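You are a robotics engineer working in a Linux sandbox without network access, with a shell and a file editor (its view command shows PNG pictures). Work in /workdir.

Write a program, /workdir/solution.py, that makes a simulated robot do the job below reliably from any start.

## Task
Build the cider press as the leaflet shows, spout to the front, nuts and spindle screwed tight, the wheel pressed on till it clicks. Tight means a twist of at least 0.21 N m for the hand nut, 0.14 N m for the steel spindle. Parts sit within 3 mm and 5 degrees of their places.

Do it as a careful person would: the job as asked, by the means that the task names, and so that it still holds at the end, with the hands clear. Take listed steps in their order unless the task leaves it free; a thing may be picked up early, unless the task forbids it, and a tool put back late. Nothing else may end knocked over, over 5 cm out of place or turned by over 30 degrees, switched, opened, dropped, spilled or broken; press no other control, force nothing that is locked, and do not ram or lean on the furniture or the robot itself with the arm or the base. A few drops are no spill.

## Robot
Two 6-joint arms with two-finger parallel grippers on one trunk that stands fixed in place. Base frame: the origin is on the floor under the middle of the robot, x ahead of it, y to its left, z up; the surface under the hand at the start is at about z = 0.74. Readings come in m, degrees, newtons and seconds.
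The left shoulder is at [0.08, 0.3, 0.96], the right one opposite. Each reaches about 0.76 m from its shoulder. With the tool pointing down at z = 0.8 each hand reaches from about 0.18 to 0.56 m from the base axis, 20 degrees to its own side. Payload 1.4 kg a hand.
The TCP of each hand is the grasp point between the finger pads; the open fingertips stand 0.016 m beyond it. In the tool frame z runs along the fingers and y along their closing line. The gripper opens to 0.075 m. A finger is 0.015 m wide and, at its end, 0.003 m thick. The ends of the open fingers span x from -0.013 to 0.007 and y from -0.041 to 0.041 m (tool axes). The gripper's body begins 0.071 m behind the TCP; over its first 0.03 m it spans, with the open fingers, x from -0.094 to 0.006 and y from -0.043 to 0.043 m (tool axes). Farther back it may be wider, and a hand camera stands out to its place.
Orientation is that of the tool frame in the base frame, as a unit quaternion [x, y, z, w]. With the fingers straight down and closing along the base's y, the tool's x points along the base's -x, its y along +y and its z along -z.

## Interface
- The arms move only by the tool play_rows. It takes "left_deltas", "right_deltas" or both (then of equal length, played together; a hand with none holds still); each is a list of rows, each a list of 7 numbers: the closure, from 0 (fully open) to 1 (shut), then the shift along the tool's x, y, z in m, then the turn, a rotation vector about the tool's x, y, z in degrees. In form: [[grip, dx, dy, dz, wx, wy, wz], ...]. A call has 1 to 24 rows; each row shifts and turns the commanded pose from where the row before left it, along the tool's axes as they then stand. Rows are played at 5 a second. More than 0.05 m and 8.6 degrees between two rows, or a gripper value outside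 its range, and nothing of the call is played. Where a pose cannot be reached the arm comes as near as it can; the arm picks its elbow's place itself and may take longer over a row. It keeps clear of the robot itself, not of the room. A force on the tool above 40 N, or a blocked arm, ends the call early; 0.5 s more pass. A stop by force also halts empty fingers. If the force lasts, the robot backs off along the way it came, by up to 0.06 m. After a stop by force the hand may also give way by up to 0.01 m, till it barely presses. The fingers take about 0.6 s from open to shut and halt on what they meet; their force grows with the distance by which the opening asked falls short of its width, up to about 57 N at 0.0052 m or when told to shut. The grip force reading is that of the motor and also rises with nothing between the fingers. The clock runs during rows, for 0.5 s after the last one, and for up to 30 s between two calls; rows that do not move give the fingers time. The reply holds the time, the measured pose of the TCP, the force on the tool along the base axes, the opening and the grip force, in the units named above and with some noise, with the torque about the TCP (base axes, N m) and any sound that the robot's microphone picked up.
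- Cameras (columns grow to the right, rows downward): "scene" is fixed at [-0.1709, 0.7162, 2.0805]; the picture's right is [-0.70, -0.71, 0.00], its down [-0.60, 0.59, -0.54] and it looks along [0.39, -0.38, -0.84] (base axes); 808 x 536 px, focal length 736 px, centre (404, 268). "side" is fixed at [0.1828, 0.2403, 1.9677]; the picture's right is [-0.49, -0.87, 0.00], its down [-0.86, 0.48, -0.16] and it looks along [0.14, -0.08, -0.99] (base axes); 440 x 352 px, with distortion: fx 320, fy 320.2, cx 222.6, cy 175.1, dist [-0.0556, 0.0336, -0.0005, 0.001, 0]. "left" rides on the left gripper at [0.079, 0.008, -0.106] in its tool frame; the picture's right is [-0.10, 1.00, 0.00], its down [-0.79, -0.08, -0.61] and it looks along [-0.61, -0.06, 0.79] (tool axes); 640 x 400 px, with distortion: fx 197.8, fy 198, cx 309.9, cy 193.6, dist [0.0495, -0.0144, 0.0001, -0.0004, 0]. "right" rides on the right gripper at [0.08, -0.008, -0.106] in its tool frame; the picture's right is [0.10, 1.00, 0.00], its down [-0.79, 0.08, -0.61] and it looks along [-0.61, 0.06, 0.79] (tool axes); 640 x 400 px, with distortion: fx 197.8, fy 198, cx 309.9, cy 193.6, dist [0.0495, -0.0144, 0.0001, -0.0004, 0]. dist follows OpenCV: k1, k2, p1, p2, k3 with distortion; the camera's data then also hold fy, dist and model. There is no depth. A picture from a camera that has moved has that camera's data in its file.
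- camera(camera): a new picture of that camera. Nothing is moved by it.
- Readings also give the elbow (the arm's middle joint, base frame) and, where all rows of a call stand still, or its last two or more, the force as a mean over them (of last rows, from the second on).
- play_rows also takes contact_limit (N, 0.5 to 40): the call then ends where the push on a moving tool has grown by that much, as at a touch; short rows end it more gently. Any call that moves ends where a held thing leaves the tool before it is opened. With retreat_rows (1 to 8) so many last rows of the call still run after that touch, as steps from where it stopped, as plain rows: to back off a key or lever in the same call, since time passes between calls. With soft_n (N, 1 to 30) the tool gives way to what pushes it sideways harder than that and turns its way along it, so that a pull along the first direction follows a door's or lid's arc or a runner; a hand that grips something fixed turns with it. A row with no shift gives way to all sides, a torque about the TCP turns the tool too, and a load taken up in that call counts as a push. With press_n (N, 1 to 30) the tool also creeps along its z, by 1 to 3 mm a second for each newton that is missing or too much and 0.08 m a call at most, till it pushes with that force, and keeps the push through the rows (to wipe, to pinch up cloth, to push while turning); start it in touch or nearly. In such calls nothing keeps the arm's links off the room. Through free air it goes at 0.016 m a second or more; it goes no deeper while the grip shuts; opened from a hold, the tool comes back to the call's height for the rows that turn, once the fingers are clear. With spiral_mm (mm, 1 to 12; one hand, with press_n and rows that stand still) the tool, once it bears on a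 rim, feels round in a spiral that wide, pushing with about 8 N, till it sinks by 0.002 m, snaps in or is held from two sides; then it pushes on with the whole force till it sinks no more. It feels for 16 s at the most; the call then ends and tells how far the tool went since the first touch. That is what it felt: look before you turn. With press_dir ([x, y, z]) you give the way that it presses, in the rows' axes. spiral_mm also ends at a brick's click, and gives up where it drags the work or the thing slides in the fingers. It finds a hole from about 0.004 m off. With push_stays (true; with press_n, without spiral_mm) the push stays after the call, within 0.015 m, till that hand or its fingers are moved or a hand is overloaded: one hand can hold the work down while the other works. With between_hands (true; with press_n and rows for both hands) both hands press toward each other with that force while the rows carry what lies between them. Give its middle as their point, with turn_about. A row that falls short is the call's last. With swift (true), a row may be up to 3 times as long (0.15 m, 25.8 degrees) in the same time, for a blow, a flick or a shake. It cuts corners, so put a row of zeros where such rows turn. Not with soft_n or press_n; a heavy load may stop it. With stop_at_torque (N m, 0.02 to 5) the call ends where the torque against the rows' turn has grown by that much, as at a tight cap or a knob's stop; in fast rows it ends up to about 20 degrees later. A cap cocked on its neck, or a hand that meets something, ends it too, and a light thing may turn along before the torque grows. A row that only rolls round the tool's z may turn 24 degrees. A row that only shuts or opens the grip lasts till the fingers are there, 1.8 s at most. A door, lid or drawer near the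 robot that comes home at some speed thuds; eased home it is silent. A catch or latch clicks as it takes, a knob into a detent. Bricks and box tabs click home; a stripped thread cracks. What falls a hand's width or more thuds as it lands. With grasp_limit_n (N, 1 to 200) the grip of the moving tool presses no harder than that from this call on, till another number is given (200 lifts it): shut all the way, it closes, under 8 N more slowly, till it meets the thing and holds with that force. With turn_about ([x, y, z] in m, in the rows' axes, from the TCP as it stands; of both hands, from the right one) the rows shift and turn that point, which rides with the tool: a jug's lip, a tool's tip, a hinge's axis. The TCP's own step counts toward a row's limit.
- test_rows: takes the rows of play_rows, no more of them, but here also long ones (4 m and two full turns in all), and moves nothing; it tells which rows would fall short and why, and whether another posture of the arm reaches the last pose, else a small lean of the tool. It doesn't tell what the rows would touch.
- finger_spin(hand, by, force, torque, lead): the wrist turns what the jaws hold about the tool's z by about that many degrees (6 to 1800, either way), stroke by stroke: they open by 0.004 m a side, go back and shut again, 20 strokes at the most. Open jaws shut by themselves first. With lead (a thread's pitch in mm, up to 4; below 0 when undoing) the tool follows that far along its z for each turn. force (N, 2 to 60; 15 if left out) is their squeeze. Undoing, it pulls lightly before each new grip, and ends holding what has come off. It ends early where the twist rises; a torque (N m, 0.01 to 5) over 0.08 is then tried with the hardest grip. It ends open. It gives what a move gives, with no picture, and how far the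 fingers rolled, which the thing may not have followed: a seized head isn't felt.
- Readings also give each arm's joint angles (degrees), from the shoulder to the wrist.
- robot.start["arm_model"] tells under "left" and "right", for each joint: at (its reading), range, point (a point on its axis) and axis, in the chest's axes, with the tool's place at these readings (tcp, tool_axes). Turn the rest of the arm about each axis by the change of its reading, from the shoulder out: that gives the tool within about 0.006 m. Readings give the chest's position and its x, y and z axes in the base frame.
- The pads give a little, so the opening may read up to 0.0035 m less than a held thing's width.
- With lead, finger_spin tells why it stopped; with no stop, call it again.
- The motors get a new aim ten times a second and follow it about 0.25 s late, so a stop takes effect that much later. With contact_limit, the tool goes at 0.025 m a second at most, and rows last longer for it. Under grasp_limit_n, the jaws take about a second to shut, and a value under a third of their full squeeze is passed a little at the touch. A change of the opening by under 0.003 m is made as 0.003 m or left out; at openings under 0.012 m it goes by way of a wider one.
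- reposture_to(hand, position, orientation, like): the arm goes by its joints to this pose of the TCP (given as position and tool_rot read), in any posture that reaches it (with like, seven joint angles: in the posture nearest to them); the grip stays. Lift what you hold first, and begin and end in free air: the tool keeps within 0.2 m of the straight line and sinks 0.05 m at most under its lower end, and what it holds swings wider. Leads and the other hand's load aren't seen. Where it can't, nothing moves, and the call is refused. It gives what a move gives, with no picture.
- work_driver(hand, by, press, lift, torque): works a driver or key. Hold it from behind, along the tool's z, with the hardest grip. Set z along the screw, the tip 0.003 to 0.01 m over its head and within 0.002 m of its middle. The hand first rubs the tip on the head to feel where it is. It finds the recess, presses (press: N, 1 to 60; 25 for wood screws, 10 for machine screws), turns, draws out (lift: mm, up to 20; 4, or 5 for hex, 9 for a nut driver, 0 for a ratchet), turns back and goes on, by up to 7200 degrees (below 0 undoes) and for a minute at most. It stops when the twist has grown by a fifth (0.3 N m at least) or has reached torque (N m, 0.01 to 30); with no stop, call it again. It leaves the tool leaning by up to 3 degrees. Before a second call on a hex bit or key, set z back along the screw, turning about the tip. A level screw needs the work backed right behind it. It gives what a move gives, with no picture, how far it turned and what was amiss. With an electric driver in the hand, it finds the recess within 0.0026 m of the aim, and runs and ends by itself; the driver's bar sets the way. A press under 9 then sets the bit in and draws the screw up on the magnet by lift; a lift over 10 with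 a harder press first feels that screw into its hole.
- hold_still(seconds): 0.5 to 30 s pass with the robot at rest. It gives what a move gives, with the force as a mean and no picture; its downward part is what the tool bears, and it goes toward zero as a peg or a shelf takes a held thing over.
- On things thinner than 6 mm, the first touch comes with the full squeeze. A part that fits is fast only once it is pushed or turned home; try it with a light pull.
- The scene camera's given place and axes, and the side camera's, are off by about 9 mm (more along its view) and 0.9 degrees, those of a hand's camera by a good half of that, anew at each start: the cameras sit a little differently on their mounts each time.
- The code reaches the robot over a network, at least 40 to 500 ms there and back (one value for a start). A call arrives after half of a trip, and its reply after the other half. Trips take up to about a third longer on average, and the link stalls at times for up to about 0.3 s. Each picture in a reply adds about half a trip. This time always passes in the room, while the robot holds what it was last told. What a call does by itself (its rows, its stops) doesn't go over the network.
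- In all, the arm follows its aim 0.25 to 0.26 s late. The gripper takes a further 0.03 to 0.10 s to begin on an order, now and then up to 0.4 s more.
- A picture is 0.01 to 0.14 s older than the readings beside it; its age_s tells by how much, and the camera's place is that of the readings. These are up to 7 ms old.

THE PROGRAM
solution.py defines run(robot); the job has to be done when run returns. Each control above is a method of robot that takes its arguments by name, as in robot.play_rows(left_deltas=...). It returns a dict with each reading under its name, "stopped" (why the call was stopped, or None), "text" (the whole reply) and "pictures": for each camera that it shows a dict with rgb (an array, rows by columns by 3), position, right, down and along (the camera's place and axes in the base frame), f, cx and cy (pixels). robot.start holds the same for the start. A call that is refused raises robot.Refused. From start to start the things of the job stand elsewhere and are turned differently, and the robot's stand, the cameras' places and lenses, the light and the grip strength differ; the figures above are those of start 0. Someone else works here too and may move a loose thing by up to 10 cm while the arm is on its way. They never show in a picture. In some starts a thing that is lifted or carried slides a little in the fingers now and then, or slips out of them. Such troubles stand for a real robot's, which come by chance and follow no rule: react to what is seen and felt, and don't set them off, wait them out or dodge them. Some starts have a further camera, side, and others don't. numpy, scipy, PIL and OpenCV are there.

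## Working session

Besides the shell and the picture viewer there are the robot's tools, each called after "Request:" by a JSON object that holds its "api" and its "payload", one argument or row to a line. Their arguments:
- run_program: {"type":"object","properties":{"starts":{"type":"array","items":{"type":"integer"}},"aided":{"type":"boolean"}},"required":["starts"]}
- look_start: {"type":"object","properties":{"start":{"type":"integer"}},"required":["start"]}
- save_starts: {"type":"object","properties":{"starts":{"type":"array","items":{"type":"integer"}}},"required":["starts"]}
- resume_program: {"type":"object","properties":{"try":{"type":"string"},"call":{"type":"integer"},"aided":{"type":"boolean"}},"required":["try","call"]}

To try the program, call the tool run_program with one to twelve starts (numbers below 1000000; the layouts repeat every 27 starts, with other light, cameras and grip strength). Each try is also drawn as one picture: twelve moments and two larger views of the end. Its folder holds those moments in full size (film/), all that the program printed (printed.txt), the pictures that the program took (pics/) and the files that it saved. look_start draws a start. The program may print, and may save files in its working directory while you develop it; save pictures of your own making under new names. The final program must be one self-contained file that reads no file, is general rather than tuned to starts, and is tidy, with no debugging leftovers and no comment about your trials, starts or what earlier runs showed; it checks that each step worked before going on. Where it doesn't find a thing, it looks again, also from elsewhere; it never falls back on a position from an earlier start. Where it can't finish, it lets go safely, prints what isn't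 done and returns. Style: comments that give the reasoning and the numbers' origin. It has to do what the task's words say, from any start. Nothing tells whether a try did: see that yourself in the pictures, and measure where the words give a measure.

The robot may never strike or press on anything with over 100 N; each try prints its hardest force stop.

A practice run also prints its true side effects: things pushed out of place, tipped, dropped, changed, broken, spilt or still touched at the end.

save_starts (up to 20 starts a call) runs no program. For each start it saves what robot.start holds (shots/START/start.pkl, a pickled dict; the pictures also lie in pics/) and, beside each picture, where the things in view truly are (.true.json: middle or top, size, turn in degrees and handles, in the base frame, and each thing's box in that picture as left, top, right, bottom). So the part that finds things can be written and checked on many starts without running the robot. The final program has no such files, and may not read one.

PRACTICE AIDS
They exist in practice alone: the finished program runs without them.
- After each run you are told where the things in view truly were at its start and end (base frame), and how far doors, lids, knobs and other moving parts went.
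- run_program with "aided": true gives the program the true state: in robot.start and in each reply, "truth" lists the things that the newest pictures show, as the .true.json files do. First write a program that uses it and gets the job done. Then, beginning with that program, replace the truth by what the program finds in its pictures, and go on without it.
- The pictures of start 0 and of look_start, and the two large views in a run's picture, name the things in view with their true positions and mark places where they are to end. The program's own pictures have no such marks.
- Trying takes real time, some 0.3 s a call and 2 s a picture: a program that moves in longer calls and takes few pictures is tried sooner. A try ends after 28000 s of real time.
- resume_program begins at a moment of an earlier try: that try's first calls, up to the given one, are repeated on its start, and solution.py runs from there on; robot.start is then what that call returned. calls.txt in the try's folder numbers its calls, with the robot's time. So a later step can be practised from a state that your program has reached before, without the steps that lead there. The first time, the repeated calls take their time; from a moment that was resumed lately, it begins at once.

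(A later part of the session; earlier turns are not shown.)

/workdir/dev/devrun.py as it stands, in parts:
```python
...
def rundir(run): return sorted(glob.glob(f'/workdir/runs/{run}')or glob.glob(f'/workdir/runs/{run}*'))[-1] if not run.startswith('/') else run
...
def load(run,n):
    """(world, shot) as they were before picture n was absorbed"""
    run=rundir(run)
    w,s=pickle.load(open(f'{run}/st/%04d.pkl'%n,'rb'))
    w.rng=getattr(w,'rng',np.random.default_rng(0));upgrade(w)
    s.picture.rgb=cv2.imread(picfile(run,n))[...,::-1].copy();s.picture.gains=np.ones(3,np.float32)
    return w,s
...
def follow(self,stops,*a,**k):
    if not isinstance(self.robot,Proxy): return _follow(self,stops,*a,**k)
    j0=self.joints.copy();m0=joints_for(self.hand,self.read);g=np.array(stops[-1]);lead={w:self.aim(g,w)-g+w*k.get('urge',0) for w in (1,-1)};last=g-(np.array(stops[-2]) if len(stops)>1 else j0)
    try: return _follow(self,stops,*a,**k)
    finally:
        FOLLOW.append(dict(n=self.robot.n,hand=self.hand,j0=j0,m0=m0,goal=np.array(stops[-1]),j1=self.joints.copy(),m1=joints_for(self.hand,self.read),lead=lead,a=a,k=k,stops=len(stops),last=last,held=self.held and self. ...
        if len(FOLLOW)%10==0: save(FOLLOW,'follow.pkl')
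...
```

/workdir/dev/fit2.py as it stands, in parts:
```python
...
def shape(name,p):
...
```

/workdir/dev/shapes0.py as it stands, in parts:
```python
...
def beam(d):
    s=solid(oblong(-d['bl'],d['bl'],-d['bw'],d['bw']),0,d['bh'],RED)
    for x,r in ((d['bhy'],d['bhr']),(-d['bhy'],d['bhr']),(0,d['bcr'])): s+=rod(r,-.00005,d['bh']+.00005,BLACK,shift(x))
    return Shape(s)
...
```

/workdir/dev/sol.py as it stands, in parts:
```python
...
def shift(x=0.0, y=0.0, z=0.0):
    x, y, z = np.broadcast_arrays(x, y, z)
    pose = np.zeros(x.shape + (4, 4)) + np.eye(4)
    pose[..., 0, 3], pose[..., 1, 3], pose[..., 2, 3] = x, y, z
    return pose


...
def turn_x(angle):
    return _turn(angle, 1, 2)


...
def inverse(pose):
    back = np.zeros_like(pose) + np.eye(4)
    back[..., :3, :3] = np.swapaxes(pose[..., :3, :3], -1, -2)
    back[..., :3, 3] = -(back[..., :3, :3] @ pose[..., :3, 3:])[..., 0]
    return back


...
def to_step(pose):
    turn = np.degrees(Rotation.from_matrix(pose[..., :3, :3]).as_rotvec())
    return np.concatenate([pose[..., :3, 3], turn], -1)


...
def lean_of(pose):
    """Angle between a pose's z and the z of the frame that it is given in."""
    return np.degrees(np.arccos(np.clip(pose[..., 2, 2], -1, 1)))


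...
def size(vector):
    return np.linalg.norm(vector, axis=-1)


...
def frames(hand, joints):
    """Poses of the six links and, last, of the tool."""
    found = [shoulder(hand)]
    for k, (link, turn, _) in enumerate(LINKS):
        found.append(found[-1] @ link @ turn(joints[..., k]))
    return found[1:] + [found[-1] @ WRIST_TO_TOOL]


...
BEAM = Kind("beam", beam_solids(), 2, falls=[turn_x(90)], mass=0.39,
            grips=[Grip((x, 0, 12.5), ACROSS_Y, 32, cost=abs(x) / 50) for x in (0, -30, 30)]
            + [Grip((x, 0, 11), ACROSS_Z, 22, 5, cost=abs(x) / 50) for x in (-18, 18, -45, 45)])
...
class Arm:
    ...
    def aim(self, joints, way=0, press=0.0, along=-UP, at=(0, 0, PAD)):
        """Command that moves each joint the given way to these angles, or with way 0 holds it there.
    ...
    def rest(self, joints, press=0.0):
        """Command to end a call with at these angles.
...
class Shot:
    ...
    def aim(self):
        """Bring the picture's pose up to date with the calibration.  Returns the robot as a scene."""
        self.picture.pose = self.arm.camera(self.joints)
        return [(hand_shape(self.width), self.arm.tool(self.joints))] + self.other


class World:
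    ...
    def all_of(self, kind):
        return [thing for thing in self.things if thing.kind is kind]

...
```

```bash
cd /workdir/dev; cat src/50_arm.py; cat src/75_holds.py
```

```text
# --------------------------------------------------------------------------------------
# An arm: where it truly is, and how to get it somewhere in spite of its soft, sticky joints.
# --------------------------------------------------------------------------------------

# Each joint pulls like a spring toward its command, in N m a degree (measured against a fixed rod).
STIFFNESS = np.radians([80.0, 80, 80, 10, 10, 10])
# A reading leads its link by up to so many degrees, on the side of the motor's torque (readings against the
# motion seen in pictures).  It shows only in the first joint, which bears no weight.
PLAY = np.array([0.14, 0, 0, 0, 0, 0])
# By how many degrees a command has to lead each joint (measured in free moves), and how much that may differ:
# a sag, its growth for each N m of weight, the friction against the way of the move, and its growth.  The
# last two are a further sag and friction that hold only near the present posture.
USUAL_DRAG = np.pad([(0, 0, 0.6, 0), (0, -0.02, 0.35, 0.12), (0.1, -0.02, 0.38, 0.11),
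                     (0, -0.08, 0.62, 0.35), (0, 0, 0.9, 0.4), (0, 0, 0.94, 0.4)], ((0, 0), (0, 2)))
DRAG_SPREAD = np.array([(0.08, 0, 0.15, 0, 0.08, 0.07), (0.2, 0.03, 0.15, 0.025, 0.17, 0.12), (0.2, 0.04, 0.15, 0.03, 0.17, 0.1)]
                       + [(0.15, 0.15, 0.2, 0.15, 0.17, 0.1)] * 3)

# What the readings do not know, each with six numbers, and how large it is to be expected: the joints'
# zeros, their bending in degrees a N m, the place of the shoulder, the camera's seat on the hand, a small
# rest that wanders with the posture, and what each joint's last move has left of its play.
ZEROS, BENDING, STAND, MOUNT, WANDER, LOOSE = (slice(k, k + 6) for k in range(0, 36, 6))
USUAL_ERRORS = np.r_[np.zeros(6), 0.06, 0.03, 0.03, 0.15, 0.15, 0.1, np.zeros(24)]
ERROR_SPREAD = np.r_[np.full(6, 2.0), 0.001, 0.05, 0.05, 0.2, 0.2, 0.15, 0.009, 0.009, 0.009, 0.7, 0.7, 0.01,
                     0.0032, 0.0032, 0.0065, 0.6, 0.6, 0.6, 0.0006, 0.0006, 0.0006, 0.14, 0.14, 0.14,
                     0.07, 0.03, 0.03, 0.08, 0.1, 0.08]


class Trouble(Exception):
    """A step did not go as planned; the text says what was seen."""


class NoWay(Trouble):
    """No move was found that does a step, which trying again will hardly change."""


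class BadHold(Trouble):
    """A part is held in a way in which it does not get to its place."""


def droop(hand, joints, mass, middle):
    """How far a command has to stand off the tool to bear a mass with its middle at this point."""
    links = frames(hand, joints)
    wound = frames(hand, joints + joint_torques(links, middle, 9.81 * mass * UP) / STIFFNESS)
    return size((wound[-1] - links[-1])[..., :3, 3])


class Arm:
    def __init__(self, robot, hand):
        self.robot, self.hand = robot, hand
        self.errors = USUAL_ERRORS.copy()
        self.drag, self.drag_cov = USUAL_DRAG.copy(), DRAG_SPREAD[:, :, None] ** 2 * np.eye(6)
        self.held, self.grip, self.opening, self.sounds = None, None, WIDEST, ""
        self.command = np.zeros(6)
        # Till the table has been looked over, the hand stays above the rods, the tallest things on it.
        self.floor = TABLE_Z + ROD_TOP * MM
        self.note(robot.start)
        self.mount = inverse(self.read) @ Picture(robot.start["pictures"][hand]).pose
        self.command = self.joints = joints_for(hand, self.read)

    # ---- Where the arm is.

    def note(self, reply):
        self.read = pose_of(Rotation.from_quat(reply[self.hand + "_tool_rot"]), reply[self.hand + "_position"])
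        motors = joints_for(self.hand, self.read)
        self.joints = motors - PLAY * np.tanh((self.command - motors) / 0.12)
        self.width, self.reply = reply[self.hand + "_width"], reply
        self.sounds += str(reply.get("heard", ""))

    def is_empty(self):
        """Whether the fingers have shut on nothing.  The pan's rim, the thinnest thing, still reads over a millimetre."""
        return self.width < 0.0005

    def cargo(self):
        """The held part's shape with its pose in the tool's axes, or None."""
        return self.held and (self.held.kind.shape, self.held.pose)

    def load(self, links):
        """Joint torques that carry the held part."""
        if self.held is None:
            return 0.0
        middle = (links[-1] @ self.held.pose @ (*self.held.kind.shape.middle, 1))[..., :3]
        return joint_torques(links, middle, 9.81 * self.held.kind.mass * UP)

    def _bent(self, joints, errors):
        links = frames(self.hand, joints)
        return errors[..., ZEROS] + errors[..., LOOSE] + errors[..., BENDING] * (own_weight(links) - self.load(links))

    def _stand(self, errors):
        return shoulder(self.hand) @ from_step(errors[..., STAND]) @ inverse(shoulder(self.hand))

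    def links(self, joints=None, errors=None):
        """True poses of the links and, last, of the tool."""
        joints, errors = self.joints if joints is None else joints, self.errors if errors is None else errors
        stand = self._stand(errors)
        links = [stand @ link for link in frames(self.hand, joints + self._bent(joints, errors))]
        return links[:-1] + [links[-1] @ from_step(errors[..., WANDER])]

    def tool(self, joints=None, errors=None):
        return self.links(joints, errors)[-1]

    def camera(self, joints=None, errors=None):
        errors = self.errors if errors is None else errors
        return self.tool(joints, errors) @ self.mount @ from_step(errors[..., MOUNT])

    def joints_to(self, tool):
        """Readings at which the tool truly has this pose."""
        true = joints_for(self.hand, inverse(self._stand(self.errors)) @ tool @ inverse(from_step(self.errors[WANDER])))
        return true - self._bent(true - self.errors[ZEROS], self.errors)

    def outline(self, joints=None, width=None):
        """The arm as a scene, to keep clear of and to hide what lies behind it."""
        links = self.links(joints)
        blobs = [part for middle, radius in zip(balls_at(links) / MM, BALLS[:, 4])
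                 for part in rod(radius, -radius, radius, HIDDEN, shift(*middle), sides=6)]
        return [(hand_shape(round((width or self.width) / MM)), links[-1]), (Shape(blobs), np.eye(4))]

    # ---- Moving.

    def pin(self, pose=None):
        """Make the command known.  Rows only add to it, and it is changed unreported where they fall short."""
        pose = frames(self.hand, self.command)[-1] if pose is None else pose
        try:
            reply = self.robot.reposture_to(hand=self.hand, position=pose[:3, 3].tolist(),
                                            orientation=Rotation.from_matrix(pose[:3, :3]).as_quat().tolist(),
                                            like=list(self.reply[self.hand + "_joint angles"]))
        except self.robot.Refused:
            return
        self.command = joints_for(self.hand, pose)
        self.note(reply)

    def halt(self):
        """Stay where the arm has got to, and go on bearing what it holds."""
        self.pin(frames(self.hand, self.rest(self.joints))[-1])

    def play(self, commands, openings=None, **options):
        """Send joint commands as rows, split where they would pass the limits of a row."""
        rows = []
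        for command, opening in zip(commands, openings or itertools.repeat(self.opening)):
            command = np.clip(command, np.maximum(LOW, [-180, -180, STRAIGHT + 3, -180, -180, -180]), HIGH)
            for count in itertools.count(1):
                poses = frames(self.hand, np.linspace(self.command, command, count + 1))[-1]
                steps = to_step(inverse(poses[:-1]) @ poses[1:])
                if size(steps[:, :3]).max() < 0.049 and size(steps[:, 3:]).max() < 8.5:
                    break
            rows += [[1 - opening / WIDEST, *step] for step in steps.tolist()]
            self.command, self.opening = command, opening
        for chunk in np.array_split(rows, -(-len(rows) // 24)):
            reply = self.robot.play_rows(**{self.hand + "_deltas": chunk.tolist()}, **options)
            self.note(reply)
            if reply["stopped"]:
                self.halt()
                raise Trouble(f"the {self.hand} arm was stopped: {reply['stopped']}")

    def _drag_terms(self, joints, way):
        links = frames(self.hand, joints)
        weight = own_weight(links) - self.load(links)
        return np.stack(np.broadcast_arrays(1.0, weight, way, way * np.abs(weight), 1.0, way), -1)

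    def aim(self, joints, way=0, press=0.0, along=-UP, at=(0, 0, PAD)):
        """Command that moves each joint the given way to these angles, or with way 0 holds it there.

        To press with some newtons at a point of the tool, each joint is wound up by its own share; else the wrist
        would just give way.
        """
        links = frames(self.hand, joints)
        point = (links[-1] @ (*at, 1))[..., :3]
        wound = self.load(links) + joint_torques(links, point, np.asarray(press)[..., None, None] * along)
        return joints + (self._drag_terms(joints, way) * self.drag).sum(-1) + wound / STIFFNESS

    def rest(self, joints, press=0.0):
        """Command to end a call with at these angles.

        The robot takes itself for blocked where that stands 0.06 m off the tool, so a heavy part is left partly to friction.
        """
        links = frames(self.hand, joints)
        off = size((frames(self.hand, self.aim(joints, 0, press))[-1] - links[-1])[:3, 3])
        return self.aim(joints, -np.sign(self.load(links)) * np.clip((off - 0.042) / 0.02, 0, 0.7), press)

    def _leave_posture(self, degrees):
        kept = np.r_[np.ones(4), np.full(2, np.exp(-degrees / 40 - 0.03))]
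        self.drag = self.drag * kept
        self.drag_cov = self.drag_cov * np.outer(kept, kept) + DRAG_SPREAD[:, :, None] ** 2 * np.diag(1 - kept ** 2)

    def _learn(self, way, short):
        """Correct the drag of the joints that went some way and fell short by this much; a Kalman step for each."""
        terms = self._drag_terms(self.joints, way) * np.abs(way)[:, None]
        tie = np.einsum("jab,jb->ja", self.drag_cov, terms)
        # With the elbow nearly straight the robot does not follow its rows joint by joint.
        scatter = 0.22 * (1 + (24 / max(self.joints[2] - STRAIGHT, 1)) ** 4)
        gain = tie / ((tie * terms).sum(1, keepdims=True) + scatter ** 2)
        self.drag = self.drag + gain * np.clip(short, -0.6, 0.6)[:, None]
        self.drag_cov = self.drag_cov - gain[:, :, None] * tie[:, None]

    def _rows_through(self, stops, pace):
        """Joint angles for each row on the way through these postures, easing in and out."""
        stops = np.vstack([self.joints, stops])
        tools = frames(self.hand, stops)[-1]
        turns = np.abs(np.diff(stops, axis=0))
        length = np.maximum.reduce([size(np.diff(tools[:, :3, 3], axis=0)) / 0.04, turns[:, :3].max(1) / 5.5,
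                                    size(to_step(inverse(tools[:-1]) @ tools[1:])[:, 3:]) / 7, turns.max(1) / 8])
        reached = np.r_[0, np.cumsum(length / pace + 1e-6)]
        count = int(reached[-1] + 1 + min(reached[-1], 1.5))
        speed = np.minimum(np.minimum(np.arange(count) + 1.5, count - np.arange(count)), 2.5)
        return np.stack([np.interp(np.cumsum(speed) / speed.sum() * reached[-1], reached, joint) for joint in stops.T], 1)

    def follow(self, stops, pace=1.0, free=True, opening=None, urge=0.0, press=0.0):
        """Go through these postures and rest at the last.  In free air, learn from what is missing there."""
        path, start = self._rows_through(stops, pace), self.joints
        change = np.diff(np.vstack([start, path]), axis=0)
        ways = np.sign(change) * (np.abs(change) > 0.004)
        self._leave_posture(np.abs(change).sum())
        commands = self.aim(path, ways, press) + urge * ways
        self.opening = self.opening if opening is None else opening
        # The last command stands for two more rows, in which the arm catches up.
        rows = np.minimum(np.arange(len(path) + 2), len(path) - 1)
        for call in np.array_split(rows, 1 + len(rows) // 22):
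            self.play([*commands[call], self.rest(path[call[-1]], press)])
        if free:
            # How far each joint went since it last turned round.
            run = np.abs(change * np.cumprod(ways[::-1] == ways[-1], 0)[::-1]).sum(0)
            went = (run > 1) | ((self.joints - start) * ways[-1] > 0.12) & (len(stops) == 1)
            self._learn(ways[-1] * went, path[-1] + urge * ways[-1] - self.joints)

    def line(self, tool, start=None):
        """Postures on a straight way of the tool to this pose."""
        start = self.tool() if start is None else start
        step = to_step(inverse(start) @ tool)
        count = 1 + int(size(step[:3]) / 0.012 + size(step[3:]) / 6)
        return self.joints_to(start @ from_step(step * np.linspace(0, 1, count + 1)[1:, None]))

    def slopes(self, point, joints=None):
        """How a degree of each joint shifts a point of the tool."""
        links = self.links(joints)
        axes, places = joint_axes(links)
        return np.radians(np.cross(axes, apply(links[-1], point) - places)).T

    def raised(self, tool, point, height):
        """The tool's pose once the shoulder alone has lifted a point of it by this height."""
        joints = self.joints_to(tool)
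        return self.tool(joints + height / self.slopes(point, joints)[2, 1] * (np.arange(6) == 1))

    def toward(self, tool, point, within, slack, lenience):
        """The posture that brings a point of the tool near enough to where this pose has it.

        Any joint that moves stops up to a quarter of a degree off, so as few as can be are moved.  The
        wrist stays where it is when it is near, and the large joints make up for it.  The shoulder stays
        if it would change the height by less than `slack`.  All these limits grow with `lenience`.
        """
        within, slack, near = within * lenience, slack * lenience, np.array([0, 0, 0, 0.7, 0.6, 0.5]) * min(lenience ** 3, 3)
        goal = self.joints_to(tool)
        slopes = self.slopes(point, goal)
        change = np.where(np.abs(goal - self.joints) < near, self.joints - goal, 0)
        change[:3] = -np.linalg.solve(slopes[:, :3], slopes @ change)
        wanted = goal + change - self.joints
        # What a turn of the elbow does across the shoulder's arc; along it the shoulder makes up for it.
        along = slopes[:, 1] @ slopes[:, 2] / size(slopes[:, 1]) ** 2
        if abs(wanted[2]) * size(slopes[:, 2] - along * slopes[:, 1]) < within:
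            wanted[1:3] = wanted[1] + along * wanted[2], 0
        wanted[:2] *= np.abs(wanted[:2]) * size(slopes.T[:2]) > (within, slack)
        return self.joints + wanted

    def settle(self, tool, within, point=(0, 0, 0), slack=None, tries=6, free=True, lenience=1.0):
        """Correct till a point of the tool is near enough.  Returns whether the arm had to move."""
        urge = np.zeros(6)
        for done in range(tries):
            start = self.joints
            goal = self.toward(tool, point, within, slack or within, lenience + 0.1 * done)
            if (goal == start).all():
                return done > 0
            self.follow([goal], free=free, urge=urge)
            # It takes more to break a joint loose than to keep it going.
            urge = (urge + 0.15) * (np.abs(self.joints - start) < np.minimum(0.4 * np.abs(goal - start), 0.12))
        return True

    def push(self, forces, joints=None):
        """Press down by these forces, one for each row, and come to rest without any."""
        joints = self.joints if joints is None else joints
        self.play([*self.aim(np.tile(joints, (len(forces), 1)), 0, forces), self.rest(joints)])

    def set_fingers(self, opening, **options):
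        """Open or shut at rest.  The last row gives the fingers time to arrive."""
        self.play([self.rest(self.joints)] * 3, [self.opening, opening, opening], **options)
# --------------------------------------------------------------------------------------
# Choosing how to hold a part.  Upright the tool reaches only 0.49 m, so it has to lean, and it
# can lean only about the closing line.  A hold must suit both ends of the part's way.
# --------------------------------------------------------------------------------------

# A hand comes in along its fingers from this far.
STANDOFF = 0.04
# A part is carried to this far above where it meets its seat.
ABOVE = 0.012
# Above this cost a way is cramped enough to be worth setting the part down for another hold.
AWKWARD = 7.0


@functools.cache
def holds_of(kind):
    """Every way to hold a kind of part: the grip of each, and the tool's pose in the part's frame."""
    turns = (turn_y(np.arange(0, 360, 3))[:, None] @ turn_z(np.array([0, 180]))).reshape(-1, 4, 4)
    return np.repeat(kind.grips, len(turns)), np.concatenate([grip.pose @ turns @ shift(z=-grip.depth) for grip in kind.grips])


def lean_cost(tools):
    """The more a tool leans, the longer is the lever of a downward push on its soft wrist."""
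    return 0.3 * (lean_of(tools @ turn_x(180)) / 45) ** 2


def effort(arm, kind, tools, grips, pose, rise, scene, enough=0.15):
    """Cost of each tool pose at a part that has this pose: coming in, backing off, shutting, and lifting by `rise`."""
    cost = lean_cost(tools) + [grip.cost / 2 for grip in grips]
    hardest, least = np.zeros(len(tools)), np.full(len(tools), np.inf)
    for back, up, shut in ((0, 0, False), (0, 0, True), (STANDOFF, 0, False), (0, rise, True),
                           (STANDOFF / 2, 0, False), (0, rise / 2, True)):
        left = np.flatnonzero(np.isfinite(hardest) & (least > enough))
        if not len(left):
            break
        joints = arm.joints_to(moved(tools[left] @ shift(z=-back), up * UP))
        # A command that stands 0.06 m off the tool to bear the part ends a call.
        burden = droop(arm.hand, joints, kind.mass * shut, apply(pose, kind.shape.middle)) / 0.055
        hardest[left] = np.maximum(hardest[left], strain(joints) + burden ** 6)
        for grip in set(grips[left]):
            own = np.isfinite(hardest[left]) & (grips[left] == grip)
            if own.any():
                room = clearance(arm, joints[own], grip.width if shut else grip.opening,
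                                 scene + [(kind.shape, pose)] * (not shut))
                least[left[own]] = np.minimum(least[left[own]], room)
    cramped = 2 * np.maximum(1.6 - least, 0) ** 2 + 12 * np.maximum(0.6 - least, 0)
    return np.where(least > enough, cost + hardest + cramped, np.inf)


class Site:
    """A pose at which an arm takes or leaves a part, with the cost and the part's best turn for each hold."""

    def __init__(self, arm, kind, pose, rise, scene, chosen=None, turns=None):
        grips, holds = holds_of(kind)
        self.arm, self.pose, self.rise = arm, pose, rise
        tools = (pose @ (kind.alike if turns is None else turns))[:, None] @ holds
        # The calibration shifts the joints by a few degrees at most, so the plain model can sort out the rest.
        plain = joints_for(arm.hand, tools)
        worth = ((plain > LOW - 2) & (plain < HIGH + 2)).all(-1) & (plain[..., 2] > STRAIGHT + 0.1)
        turn, hold = np.nonzero(worth if chosen is None else worth & chosen)
        self.costs = np.full(worth.shape, np.inf)
        self.costs[turn, hold] = effort(arm, kind, tools[turn, hold], grips[hold], pose, rise, scene)
        self.cost, self.turn = self.costs.min(0), self.costs.argmin(0)


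class InHand:
    """Stands in for the site at which to take a part that is held already."""

    def __init__(self, thing):
        self.arm, kind = thing.holder, thing.kind
        steps = to_step((thing.pose @ kind.alike[:, None] @ holds_of(kind)[1]).reshape(-1, 4, 4))
        off = (size(steps[:, :3]) + 0.002 * size(steps[:, 3:])).reshape(kind.turns, -1).min(0)
        self.cost = np.where(off == off.min(), 0, np.inf)
```

```bash
cd /workdir; awk '/-- fit 12/{p=1} p{print} /\+\+ done 12/{exit}' runs/045_start349/log.txt | cut -c1-170 | head -90
```

```text
-- fit 12 beam call 699 t 1442.5
    direct beam inf 699  F [0.  0.2 0.6] w74.6   
    by_hand 8.0 699  F [0.  0.2 0.6] w74.6   
    take beam right grip 0 tilt 36 at [0.4  0.17 0.75] None
  #706 r cam 1.0mm 0.31° (0.2s) bas88/114
  #713 r cam 0.4mm 0.10° (0.2s) bas92/118
  #718 r cam 0.9mm 0.11° (0.2s) bas86/103 sta16/12 sta36/74
  #727 r cam 0.9mm 0.15° (0.3s) bas90/123 sta20/24 sta33/71 bea*95/148
!! call 730 play_rows heard None stopped stopped in row 14 (right hand): the arm was blocked; the commanded pose is now the measured one
While fitting the beam: the right arm was stopped: stopped in row 14 (right hand): the arm was blocked; the commanded pose is now the measured one.
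== snap t0731 call 731 t 1511.9
!! call 735 play_rows heard None stopped stopped in row 11 (right hand): the arm was blocked; the commanded pose is now the measured one
While fitting the beam: the right arm was stopped: stopped in row 11 (right hand): the arm was blocked; the commanded pose is now the measured one.
== snap t0736 call 736 t 1521.8
!! call 740 play_rows heard None stopped stopped in row 11 (right hand): the arm was blocked; the commanded pose is now the measured one
While fitting the beam: the right arm was stopped: stopped in row 11 (right hand): the arm was blocked; the commanded pose is now the measured one.
== snap t0741 call 741 t 1531.6
-- fit 12 beam call 745 t 1539.7
    direct beam inf 745  F [0.  0.1 0.2] w74.6   
    by_hand 7.4 745  F [0.  0.1 0.2] w74.6   
    take beam right grip 0 tilt 70 at [ 0.36 -0.01  1.02] None
  #748 r cam 0.6mm 0.27° (0.1s) bea*80/148
    take beam left grip 5 tilt 140 at [0.34 0.05 0.99] None
  #751 l cam 0.2mm 0.08° (0.2s) bas99/195 sta37/8 bea*100/195
  #753 l cam 0.7mm 0.36° (0.3s) bas98/183 bea*100/224
  #755 l cam 0.4mm 0.16° (0.2s) bas97/177 bea*100/237
  #761 l cam 0.5mm 0.08° (0.3s) bas98/178 bea*99/215
  #768 l cam 1.3mm 0.33° (0.3s) bas95/69 sta12/33 bea*100/222
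  #770 l cam 0.7mm 0.22° (0.2s) bas95/69 sta19/31 bea*100/218
    hover 770 [-0.3 -0.4 49.2 | -2.9 -0.2 0.1] F [ 0.1  0.7 -4.5] w21.8 m100/218  
    down 771 [-1.3 0.2 45.7 | -2.5 0.1 0.4] F [-0.7 -0.1 -4.2] w21.8 m100/218  
    down 772 [0.7 0.8 36.6 | -1.9 0.5 0.0] F [ 0.   0.1 -4.9] w21.8 m100/218  
  #773 l cam 1.1mm 0.11° (0.2s) bas91/71 sta13/30 bea*99/217
    look 773 [0.3 -0.1 36.8 | -1.9 0.5 -0.1] F [ 0.   0.1 -4.9] w21.8 m99/217  
    down 774 [-0.9 0.3 29.8 | -1.5 0.4 0.2] F [-0.8  0.5 -3.1] w21.8 m99/217  
  #775 l cam 0.9mm 0.12° (0.2s) bas90/77 sta17/29 bea*100/217
    look 775 [-0.6 0.9 29.8 | -1.6 0.4 0.3] F [-0.8  0.5 -3.1] w21.8 m100/217  
    down 776 [-0.7 0.7 3.4 | 0.0 -0.1 0.1] F [-0.7  0.4 -4. ] w21.8 m100/217  
  #777 l cam 0.6mm 0.12° (0.2s) bas87/83 sta11/18 bea*100/217
    look 777 [-0.7 1.2 3.2 | -0.1 -0.0 0.2] F [-0.7  0.4 -4. ] w21.8 m100/217  
  #780 l cam 1.3mm 0.10° (0.2s) bas86/222
    left 780 [-0.5 1.0 -0.8 | -0.2 0.2 0.1] F [ 0.1 -0.3  0.3] w31.7 m100/233  
++ done 12 beam fails 3 at [-0.5 0.8 164.9 | -0.0 0.2 90.0] truth None
```

```bash
cd /workdir/dev; cat > t56.py <<'E'
from devrun import *
run=rundir('045_start349');F=pickle.load(open(run+'/follow.pkl','rb'))
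for f in F:
    if 720<=f['n']<=748:
        t0,tg,t1=(frames(f['hand'],f[k])[-1] for k in ('j0','goal','j1'))
        print(f['n'],f['hand'],f['held'],f['a'],f['k'],f['stops'],'j0',f['j0'].round(),'goal',f['goal'].round(),'j1',f['j1'].round(1),'at',t1[:3,3].round(3),'goal',tg[:3,3].round(3),'lean %.0f'%lean_of(t1@turn_x(180)),f['F'])
for name in ('t0731','t0736','t0741'):
    b=pickle.load(open(run+'/snap/%s.pkl'%name,'rb'));a=b.arms[1];j=a.joints
    off=lambda c:size((frames(a.hand,c)[-1]-frames(a.hand,j)[-1])[:3,3])*1e3
    print(name,j.round(1),'aim0 %.0f'%off(a.aim(j)),'rest %.0f'%off(a.rest(j)),'up %.0f'%off(a.aim(j,np.sign(a.load(frames(a.hand,j))))),(a.aim(j)-j).round(1),(a.rest(j)-j).round(1),a.reply['text'][:300])
E
python t56.py; sed -n 725,746p ../runs/045_start349/calls.txt; cat src/70_routes.py | sed -n 1,124p
```

```text
720 right None () {'free': True, 'urge': array([0.  , 0.15, 0.15, 0.  , 0.  , 0.  ])} 1 j0 [ 53.  60.  67.  15. -20. -26.] goal [ 53.  60.  67.  15. -20. -26.] j1 [ 52.8  60.4  66.3  15.5 -20.2 -26.2] at [0.39 0.2  0.78] goal [0.39 0.2  0.78] lean 42 [ 0.1 -0.4  0. ]
721 right None () {'free': True, 'urge': array([0., 0., 0., 0., 0., 0.])} 1 j0 [ 53.  60.  66.  15. -20. -26.] goal [ 53.  61.  66.  15. -20. -26.] j1 [ 52.6  60.5  66.2  15.5 -20.4 -26.2] at [0.39 0.2  0.78] goal [0.39 0.2  0.78] lean 42 [ 0.7  0.8 -0.4]
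722 right None () {'free': True, 'urge': array([0.  , 0.15, 0.  , 0.  , 0.  , 0.  ])} 1 j0 [ 53.  60.  66.  15. -20. -26.] goal [ 53.  61.  66.  15. -20. -26.] j1 [ 52.8  60.5  66.2  15.5 -20.2 -26.1] at [0.39 0.2  0.78] goal [0.39 0.2  0.78] lean 42 [-0.3  0.9  0.7]
723 right None () {'free': True, 'urge': array([0. , 0.3, 0. , 0. , 0. , 0. ])} 1 j0 [ 53.  60.  66.  15. -20. -26.] goal [ 53.  61.  66.  15. -20. -26.] j1 [ 52.6  61.   66.   15.7 -20.2 -26.2] at [0.39 0.2  0.78] goal [0.39 0.2  0.78] lean 42 [-0.3 -0.4 -0.7]
724 right None () {'free': True, 'urge': array([0., 0., 0., 0., 0., 0.])} 1 j0 [ 53.  61.  66.  16. -20. -26.] goal [ 53.  61.  66.  16. -20. -26.] j1 [ 52.5  60.8  66.3  15.5 -20.3 -26.2] at [0.39 0.2  0.78] goal [0.39 0.2  0.78] lean 42 [-1.3 -0.9 -0.8]
726 right beam (0.3,) {'free': False} 3 j0 [ 53.  61.  66.  15. -20. -26.] goal [ 53.  58.  65.  19. -20. -26.] j1 [ 52.5  58.5  65.2  18.3 -20.5 -26.4] at [0.39 0.2  0.8 ] goal [0.39 0.2  0.8 ] lean 42 [-1.2  0.2 -5. ]
731 right beam (0.7,) {'opening': 0} 1 j0 [ 53.  58.  65.  18. -21. -26.] goal [ 52.  -1. 153. -65.   1. -94.] j1 [ 53.   -0.4 153.4 -60.7   0.7 -93.9] at [0.35 0.01 1.03] goal [0.35 0.01 1.05] lean 88 [-0.5 -0.8 -3.3]
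736 right beam (0.2,) {'free': False} 3 j0 [ 53.  -0. 153. -61.   1. -94.] goal [ 53.  -7. 150. -51.   1. -94.] j1 [ 53.   -6.9 150.8 -46.    0.7 -93.6] at [0.35 0.01 1.03] goal [0.35 0.01 1.06] lean 82 [ 1.3  0.  -4.2]
741 right beam (0.2,) {'free': False} 3 j0 [ 53.  -7. 151. -46.   1. -93.] goal [ 53. -12. 147. -37.   1. -94.] j1 [ 52.7 -11.4 147.4 -32.4   0.4 -93.2] at [0.35 0.   1.03] goal [0.35 0.01 1.06] lean 76 [ 0.1  0.8 -4.5]
745 right beam (0.2,) {'free': False} 3 j0 [ 53. -11. 147. -32.   1. -93.] goal [ 53. -16. 143. -24.   0. -93.] j1 [ 52.6 -15.3 143.4 -23.7   0.1 -93.1] at [0.35 0.   1.05] goal [0.35 0.   1.06] lean 76 [-0.4  0.  -5.8]
747 right beam (0.7,) {'opening': 0} 1 j0 [ 53. -15. 143. -24.   0. -93.] goal [  39.    1.  137.  -29.  -53. -101.] j1 [  39.     0.5  137.4  -29.   -52.3 -100.9] at [0.33 0.05 1.02] goal [0.33 0.05 1.02] lean 79 [-0.5 -0.4 -3.5]
t0731 [ 53.   -0.4 153.4 -60.7   0.7 -93.9] aim0 42 rest 42 up 64 [ 0.  -1.3 -1.3 -5.6  0.  -0.9] [ 0.  -1.3 -1.3 -5.5  0.  -0.9] t: 1511.9
left_position: [0.2786, 0.5825, 1.1391]
left_tool_rot: [-0.402, 0.822, 0.182, 0.36]
left_force: [0.5, 0.1, 0.3]
left_torque: [0.01, -0.01, -0.01]
left_width: 0.0746
left_finger_force: 0.0
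left_joint angles: [-51.9, -8.0, 0.0, 85.4, 55.0, 90.8, -0.1]
left_elbow: [0.0501, 0.2871, 1.2211]
rig
t0736 [ 53.   -6.9 150.8 -46.    0.7 -93.6] aim0 44 rest 42 up 66 [ 0.  -1.3 -1.4 -5.5  0.1 -0.9] [ 0.  -1.2 -1.3 -5.4  0.1 -0.8] t: 1521.8
left_position: [0.2785, 0.5826, 1.1391]
left_tool_rot: [-0.402, 0.822, 0.182, 0.36]
left_force: [0.3, 0.7, 0.0]
left_torque: [-0.01, -0.02, 0.01]
left_width: 0.0746
left_finger_force: 0.0
left_joint angles: [-51.9, -8.0, 0.0, 85.4, 55.0, 90.8, -0.1]
left_elbow: [0.0501, 0.2871, 1.2211]
rig
t0741 [ 52.7 -11.4 147.4 -32.4   0.4 -93.2] aim0 44 rest 42 up 67 [ 0.  -1.3 -1.5 -5.4  0.2 -0.9] [ 0.  -1.2 -1.4 -5.3  0.2 -0.8] t: 1531.6
left_position: [0.2783, 0.5825, 1.1389]
left_tool_rot: [-0.402, 0.822, 0.182, 0.36]
left_force: [0.0, -0.2, 0.6]
left_torque: [0.02, -0.01, 0.01]
left_width: 0.0746
left_finger_force: 0.0
left_joint angles: [-52.0, -8.0, 0.0, 85.4, 55.0, 90.7, -0.1]
left_elbow: [0.0501, 0.2871, 1.2211]
rig
725 1497.9 s play_rows
726 1500.4 s play_rows
727 1500.9 s camera
728 1502.5 s reposture_to
729 1506.5 s play_rows
730 1510.7 s play_rows
731 1511.9 s reposture_to
732 1513.8 s hold_still
733 1515.8 s hold_still
734 1517.0 s reposture_to
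735 1520.7 s play_rows
736 1521.8 s reposture_to
737 1523.7 s hold_still
738 1525.6 s hold_still
739 1526.8 s reposture_to
740 1530.5 s play_rows
741 1531.6 s reposture_to
742 1533.5 s hold_still
743 1535.4 s hold_still
744 1536.6 s reposture_to
745 1539.7 s play_rows
746 1542.0 s reposture_to
# --------------------------------------------------------------------------------------
# Keeping clear: of the table, the things, the other arm and the robot's own stand.
# --------------------------------------------------------------------------------------

STAND_FRONT = 0.13


def clearance(arm, joints, opening, scene, extra=0.0, carried=None):
    """For each posture the least free room, as a share of the room wanted there; under 0 is a collision.

    The room wanted grows from 1.5 mm at the fingertips, which the camera watches, to 9 mm at the rest of
    the arm, and is at least `extra`.  `carried` is a shape with its pose in the tool's axes.
    """
    fingers = finger_points(round(opening / MM))
    cloud = np.zeros((0, 3)) if carried is None else apply(carried[1], carried[0].cloud)
    radii = np.r_[BALLS[:, 4] * MM, fingers[:, 3], np.zeros(len(cloud))]
    wanted = np.r_[np.full(len(BALLS), 9 * MM), 1.5 * MM + 1.2 * fingers[:, 3], np.full(len(cloud), 2 * MM)]
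    on_hand = np.r_[BALLS[:, 0] == 6, np.ones(len(radii) - len(BALLS), bool)]
    shares = []
    for chunk in np.array_split(np.arange(len(joints)), 1 + len(joints) // 120):
        links = arm.links(joints[chunk])
        points = np.concatenate([balls_at(links), apply(links[-1], np.vstack([fingers[:, :3], cloud]))], 1)
        room = np.maximum(wanted, np.broadcast_to(extra, len(joints))[chunk, None])
        gaps = np.where(on_hand, np.minimum(points[..., 2] - arm.floor, points[..., 0] - STAND_FRONT), 1)
        for upper in np.flatnonzero(BALLS[:, 0] == 1):
            gaps = np.minimum(gaps, np.where(on_hand, size(points - points[:, [upper]]) - radii[upper], 1))
        flat, within = points.reshape(-1, 3), (radii + 2.5 * room).ravel()
        for shape, pose in scene:
            close = np.flatnonzero(((flat - apply(pose, shape.middle)) ** 2).sum(1) < (shape.radius + within) ** 2)
            if len(close):
                found = shape.distances(apply(inverse(pose), flat[close]), within[close])
                gaps.ravel()[close] = np.minimum(gaps.ravel()[close], found)
        shares.append(np.minimum((gaps - radii) / room, 2.5).min(1))
    return np.concatenate(shares)


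def leaning(place, heading, tilt, roll=0.0):
    """A tool that leans from straight down toward a heading; with roll 0 its camera is underneath."""
    return moved(turn_z(heading) @ turn_y(180 - tilt) @ turn_z(roll), place)


def heading_to(hand, place):
    return np.degrees(np.arctan2(*(place - shoulder(hand)[:3, 3])[..., 1::-1].T))


def travel(one, other):
    """Rough measure of the way between two postures, in tens of degrees of a large joint."""
    return size((one - other) * [1, 1, 1, 0.5, 0.5, 0.35]) / 10


def route(arm, goal, scene, opening, spare, rng):
    """Postures that lead to the goal with some room to spare, less only near the two ends.  None if there are none."""
    carried = arm.cargo()
    ends = np.array([arm.joints, goal])
    tools = arm.tool(ends)
    least = np.minimum(clearance(arm, ends, opening, scene, carried=carried) - 0.1, 0.9)

    def is_free(one, other):
        joints = np.linspace(one, other, 4 + int(7 * travel(one, other)))
        steps = to_step((inverse(tools)[:, None] @ arm.tool(joints)).reshape(-1, 4, 4))
        away = (size(steps[:, :3]) + 0.002 * size(steps[:, 3:])).reshape(2, -1)
        needed = np.minimum(least[:, None] + 15 * np.maximum(away - 0.02, 0), 0.9).min(0)
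        extra = spare * np.minimum(away.min(0) / 0.06, 1)
        return all((clearance(arm, joints[k::3], opening, scene, extra[k::3], carried) > needed[k::3]).all()
                   for k in range(3))

    stops = []
    for tool in tools:
        inward = -unit((tool[:3, 3] - shoulder(arm.hand)[:3, 3]) * [1, 1, 0])
        for way in (inward, -tool[:3, 2], np.array([-1.0, 0, 0])):
            stops += [moved(tool, up * UP + back * way) for up, back in
                      ((0.05, 0), (0.13, 0), (0.02, 0.07), (0.07, 0.06), (0.16, 0.08), (0.04, 0.16), (0.22, 0.15))
                      if back or way is inward]
        stops += [moved(tool, 0.035 * turn_z(heading)[:3, 0] + 0.008 * UP) for heading in range(0, 360, 45)]
    blend = ends[0] + rng.random((30, 1)) * (ends[1] - ends[0])
    raised = blend + rng.normal([0, -22, 8, 0, 0, 0], [8, 14, 18, 18, 12, 12], (30, 6))
    nodes = np.vstack([arm.joints_to(np.array(stops)), raised])
    nodes = nodes[np.isfinite(strain(nodes))]
    nodes = np.vstack([ends, nodes[clearance(arm, nodes, opening, scene, spare / 2, carried) > 0.9]])
    # Shortest way first; a leg is checked only when it is about to be used.
    queue, before = [(0.0, 0.0, 0, 0)], {}
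    for _ in range(1500):
        if not queue:
            break
        _, cost, node, last = heapq.heappop(queue)
        if node in before or (node and not is_free(nodes[last], nodes[node])):
            continue
        before[node] = last
        if node == 1:
            path = [1]
            while before[path[-1]]:
                path.append(before[path[-1]])
            return nodes[path[::-1]]
        for k in set(range(len(nodes))) - set(before):
            further = cost + travel(nodes[node], nodes[k]) + 0.5
            heapq.heappush(queue, (further + 2 * travel(nodes[k], goal), further, k, node))
    return None


def viewpoint(arm, target, distance, scene, rng, unlike=(), across=None):
    """A free posture from which the camera sees the target unhidden.

    If it can be, it is unlike the given postures, and looks square to the line of sight from the point `across`.
    """
    count = 500
    # The fingers hide the lower half of the picture; its free part lies round this ray in the tool's axes.
    rays = unit(np.c_[np.full(count, -0.2), rng.uniform(-0.35, 0.35, count), np.ones(count)])
    ahead = arm.mount[:3, 3] + rays * distance * rng.uniform(0.85, 1.2, (count, 1))
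    tools = leaning(target, heading_to(arm.hand, target) + rng.uniform(-70, 70, count), rng.uniform(-15, 65, count),
                    rng.uniform(-95, 95, count)) @ shift(*-ahead.T)
    joints = arm.joints_to(tools)
    cost = strain(joints) + 0.1 * travel(joints, arm.joints) + 0.02 * lean_of(tools @ turn_x(180))
    for seen in unlike:
        cost = cost + 4 * np.exp(-travel(joints, seen) / 3)
    if across is not None:
        cost = cost + 8 * (unit((tools @ arm.mount)[:, :3, 3] - target) @ unit(across - target)) ** 2
    best = np.argsort(cost)[:min(np.isfinite(cost).sum(), 120)]
    if len(best):
        for k in best[clearance(arm, joints[best], WIDEST, scene, 0.025, arm.cargo()) > 1]:
            eye = arm.camera(joints[k])[:3, 3]
            sight = target - eye
            if first_hits(shift(*eye), unit(sight)[None], scene)[0][0] > size(sight) - 0.03:
                return joints[k]
    return None
```

```bash
cd /workdir/dev; cat > t56.py <<'E'
from devrun import *
rows=[]
for run in sorted(glob.glob('/workdir/runs/04[05]_start*')):
    if not os.path.exists(run+'/snap/s12.pkl'): continue
    F=pickle.load(open(run+'/follow.pkl','rb'));b=pickle.load(open(run+'/snap/s12.pkl','rb'));beam,=b.world.all_of(BEAM)
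    bl=[int(l.split()[2]) for l in open(run+'/log.txt') if l.startswith('!! call') and 'blocked' in l]
    for f in F:
        if f['held']=='beam':
            a=[a for a in b.arms if a.hand==f['hand']][0];a.held=beam;beam.pose=shift(*(np.array([0,0,.008])-BEAM.shape.middle))
            j=f['goal'];c=a.rest(j,f['k'].get('press',0));blocked=f['n']-1 in bl
            m=j if blocked else f['m1'];st=to_step(inverse(frames(a.hand,m)[-1])@frames(a.hand,c)[-1])
            rows.append((size(st[3:]),size(st[:3])*1e3,run[-3:],f['n'],a.hand[0],blocked,(c-m).round(1),j.round()));a.held=None
for r in sorted(rows,key=lambda r:-r[0])[:25]: print('%.1f %.0f'%r[:2],*r[2:])
print()
for r in sorted(rows,key=lambda r:-r[1])[:8]: print('%.1f %.0f'%r[:2],*r[2:])
print()
for r in rows:
    if r[5]: print('%.1f %.0f'%r[:2],*r[2:])
E
python t56.py; grep -h -B1 -A1 blocked ../runs/043_start280/printed.txt | head -12
```

```text
16.0 87 200 541 l False [-0.1 -3.5 -5.  -7.2 -0.3 -1.2] [-45.  -4.  88.  36. -11.  77.]
9.4 45 214 640 l False [ 0.2 -2.2 -1.5 -4.2  0.2 -1.5] [-29.  41. 112. -60. -63. -90.]
9.3 55 334 1038 l False [-0.1 -2.1 -0.9 -5.8 -0.3 -1. ] [-25.  45. 104. -59. -19. -86.]
9.2 46 349 767 l False [ 0.1 -2.4 -1.4 -4.3  0.1 -1.3] [-29.  41. 112. -58. -63. -91.]
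9.0 40 349 772 l False [-0.  -1.8 -1.  -4.7 -0.4 -1.6] [-29.  42. 112. -57. -63. -96.]
9.0 42 214 643 l False [ 0.  -2.  -1.1 -5.1 -0.2 -1. ] [-29.  40. 112. -57. -64. -94.]
9.0 41 336 900 l False [ 0.  -2.1 -1.2 -4.1 -0.4 -1.5] [ -39.   45.   98.  -48.  -72. -102.]
9.0 41 346 753 l False [-0.2 -2.1 -1.  -4.4 -0.2 -1.5] [-39.  48.  96. -49. -71. -92.]
8.9 42 336 897 l False [ 0.2 -2.1 -1.2 -4.6 -0.1 -1.1] [-39.  46.  99. -52. -72. -95.]
8.9 37 349 774 l False [ 0.  -1.2 -1.2 -5.2  0.  -1.4] [-29.  44. 112. -59. -63. -95.]
8.8 39 202 685 l False [-0.1 -2.  -1.1 -4.7 -0.1 -1.2] [-30.  38. 115. -61. -67. -96.]
8.8 41 349 769 l False [ 0.  -1.6 -1.2 -5.4 -0.2 -0.7] [-29.  40. 112. -55. -63. -96.]
8.8 40 202 683 l False [-0.  -2.2 -0.5 -5.3 -0.4 -0.9] [-30.  39. 115. -64. -67. -90.]
8.7 44 346 755 l False [-0.1 -2.3 -1.3 -4.4 -0.6 -0.7] [-39.  47.  96. -45. -72. -98.]
8.7 39 214 642 l False [ 0.  -1.8 -0.8 -5.1 -0.1 -1.1] [-29.  41. 112. -57. -64. -95.]
8.7 41 349 747 r False [-0.2 -1.5 -1.6 -4.8 -1.6 -1. ] [  39.    1.  137.  -29.  -53. -101.]
8.6 43 214 617 r False [-0.2 -1.6 -1.1 -5.4 -0.4 -0.8] [  44.   -6.  146.  -46.  -37. -100.]
8.6 50 197 943 l False [ 0.1 -1.9 -0.6 -6.   0.6 -0.8] [-17.  45. 109. -63.  -5. -88.]
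8.6 39 200 565 l False [-1.5 -1.3 -0.4 -5.2  3.9  0.2] [-19.  46.  51.  52.  50.  64.]
8.5 43 214 645 l False [ 0.1 -2.3 -1.2 -4.1  0.1 -1. ] [-29.  41. 112. -56. -64. -94.]
8.5 41 200 560 l False [-1.6 -1.5 -0.8 -5.   3.4  0.1] [-19.  45.  51.  52.  50.  63.]
8.5 44 200 519 r False [ 0.  -1.9 -1.3 -4.8 -0.5 -0.7] [ 29.   7. 133. -44. -39. -57.]
8.5 38 345 773 l False [-0.2 -2.1 -1.  -3.9 -0.3 -1.6] [-41.  45. 102. -58. -72. -88.]
8.4 40 202 708 l False [ 0.1 -2.  -1.4 -4.3 -0.1 -0.8] [-30.  37. 116. -60. -66. -96.]
8.4 48 349 745 r False [ 0.1 -1.4 -2.1 -4.9  0.4 -0.7] [ 53. -16. 143. -24.   0. -93.]

16.0 87 200 541 l False [-0.1 -3.5 -5.  -7.2 -0.3 -1.2] [-45.  -4.  88.  36. -11.  77.]
9.3 55 334 1038 l False [-0.1 -2.1 -0.9 -5.8 -0.3 -1. ] [-25.  45. 104. -59. -19. -86.]
8.6 50 197 943 l False [ 0.1 -1.9 -0.6 -6.   0.6 -0.8] [-17.  45. 109. -63.  -5. -88.]
8.4 48 349 745 r False [ 0.1 -1.4 -2.1 -4.9  0.4 -0.7] [ 53. -16. 143. -24.   0. -93.]
9.2 46 349 767 l False [ 0.1 -2.4 -1.4 -4.3  0.1 -1.3] [-29.  41. 112. -58. -63. -91.]
9.4 45 214 640 l False [ 0.2 -2.2 -1.5 -4.2  0.2 -1.5] [-29.  41. 112. -60. -63. -90.]
6.7 45 338 781 l False [ 0.  -2.5 -1.2 -4.   0.1  1.2] [-42.  66.  58. -31. -55.  82.]
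6.4 45 338 779 l False [ 0.1 -2.5 -1.7 -2.8  0.1  0.6] [-42.  67.  57. -32. -55.  85.]

8.1 42 349 731 r True [-0.  -1.4 -1.3 -5.4  0.1 -0.8] [ 52.  -1. 153. -65.   1. -94.]
7.9 42 349 736 r True [-0.  -1.3 -1.3 -5.3 -0.  -0.7] [ 53.  -7. 150. -51.   1. -94.]
7.7 41 349 741 r True [-0.  -1.2 -1.3 -5.2  0.  -0.6] [ 53. -12. 147. -37.   1. -94.]
While fitting the beam: the left arm was stopped: stopped in row 19 (left hand): the arm was blocked; the commanded pose is now the measured one.
While fitting the beam: the left arm was stopped: stopped in row 19 (left hand): the arm was blocked; the commanded pose is now the measured one.
While fitting the beam: the left arm was stopped: stopped in row 8 (left hand): the arm was blocked; the commanded pose is now the measured one.
While fitting the beam: the left arm was stopped: stopped in row 9 (left hand): the arm was blocked; the commanded pose is now the measured one.
While fitting the wheel: the right arm was stopped: stopped in row 14 (right hand): the arm was blocked; the commanded pose is now the measured one.
The cider press is built.
```

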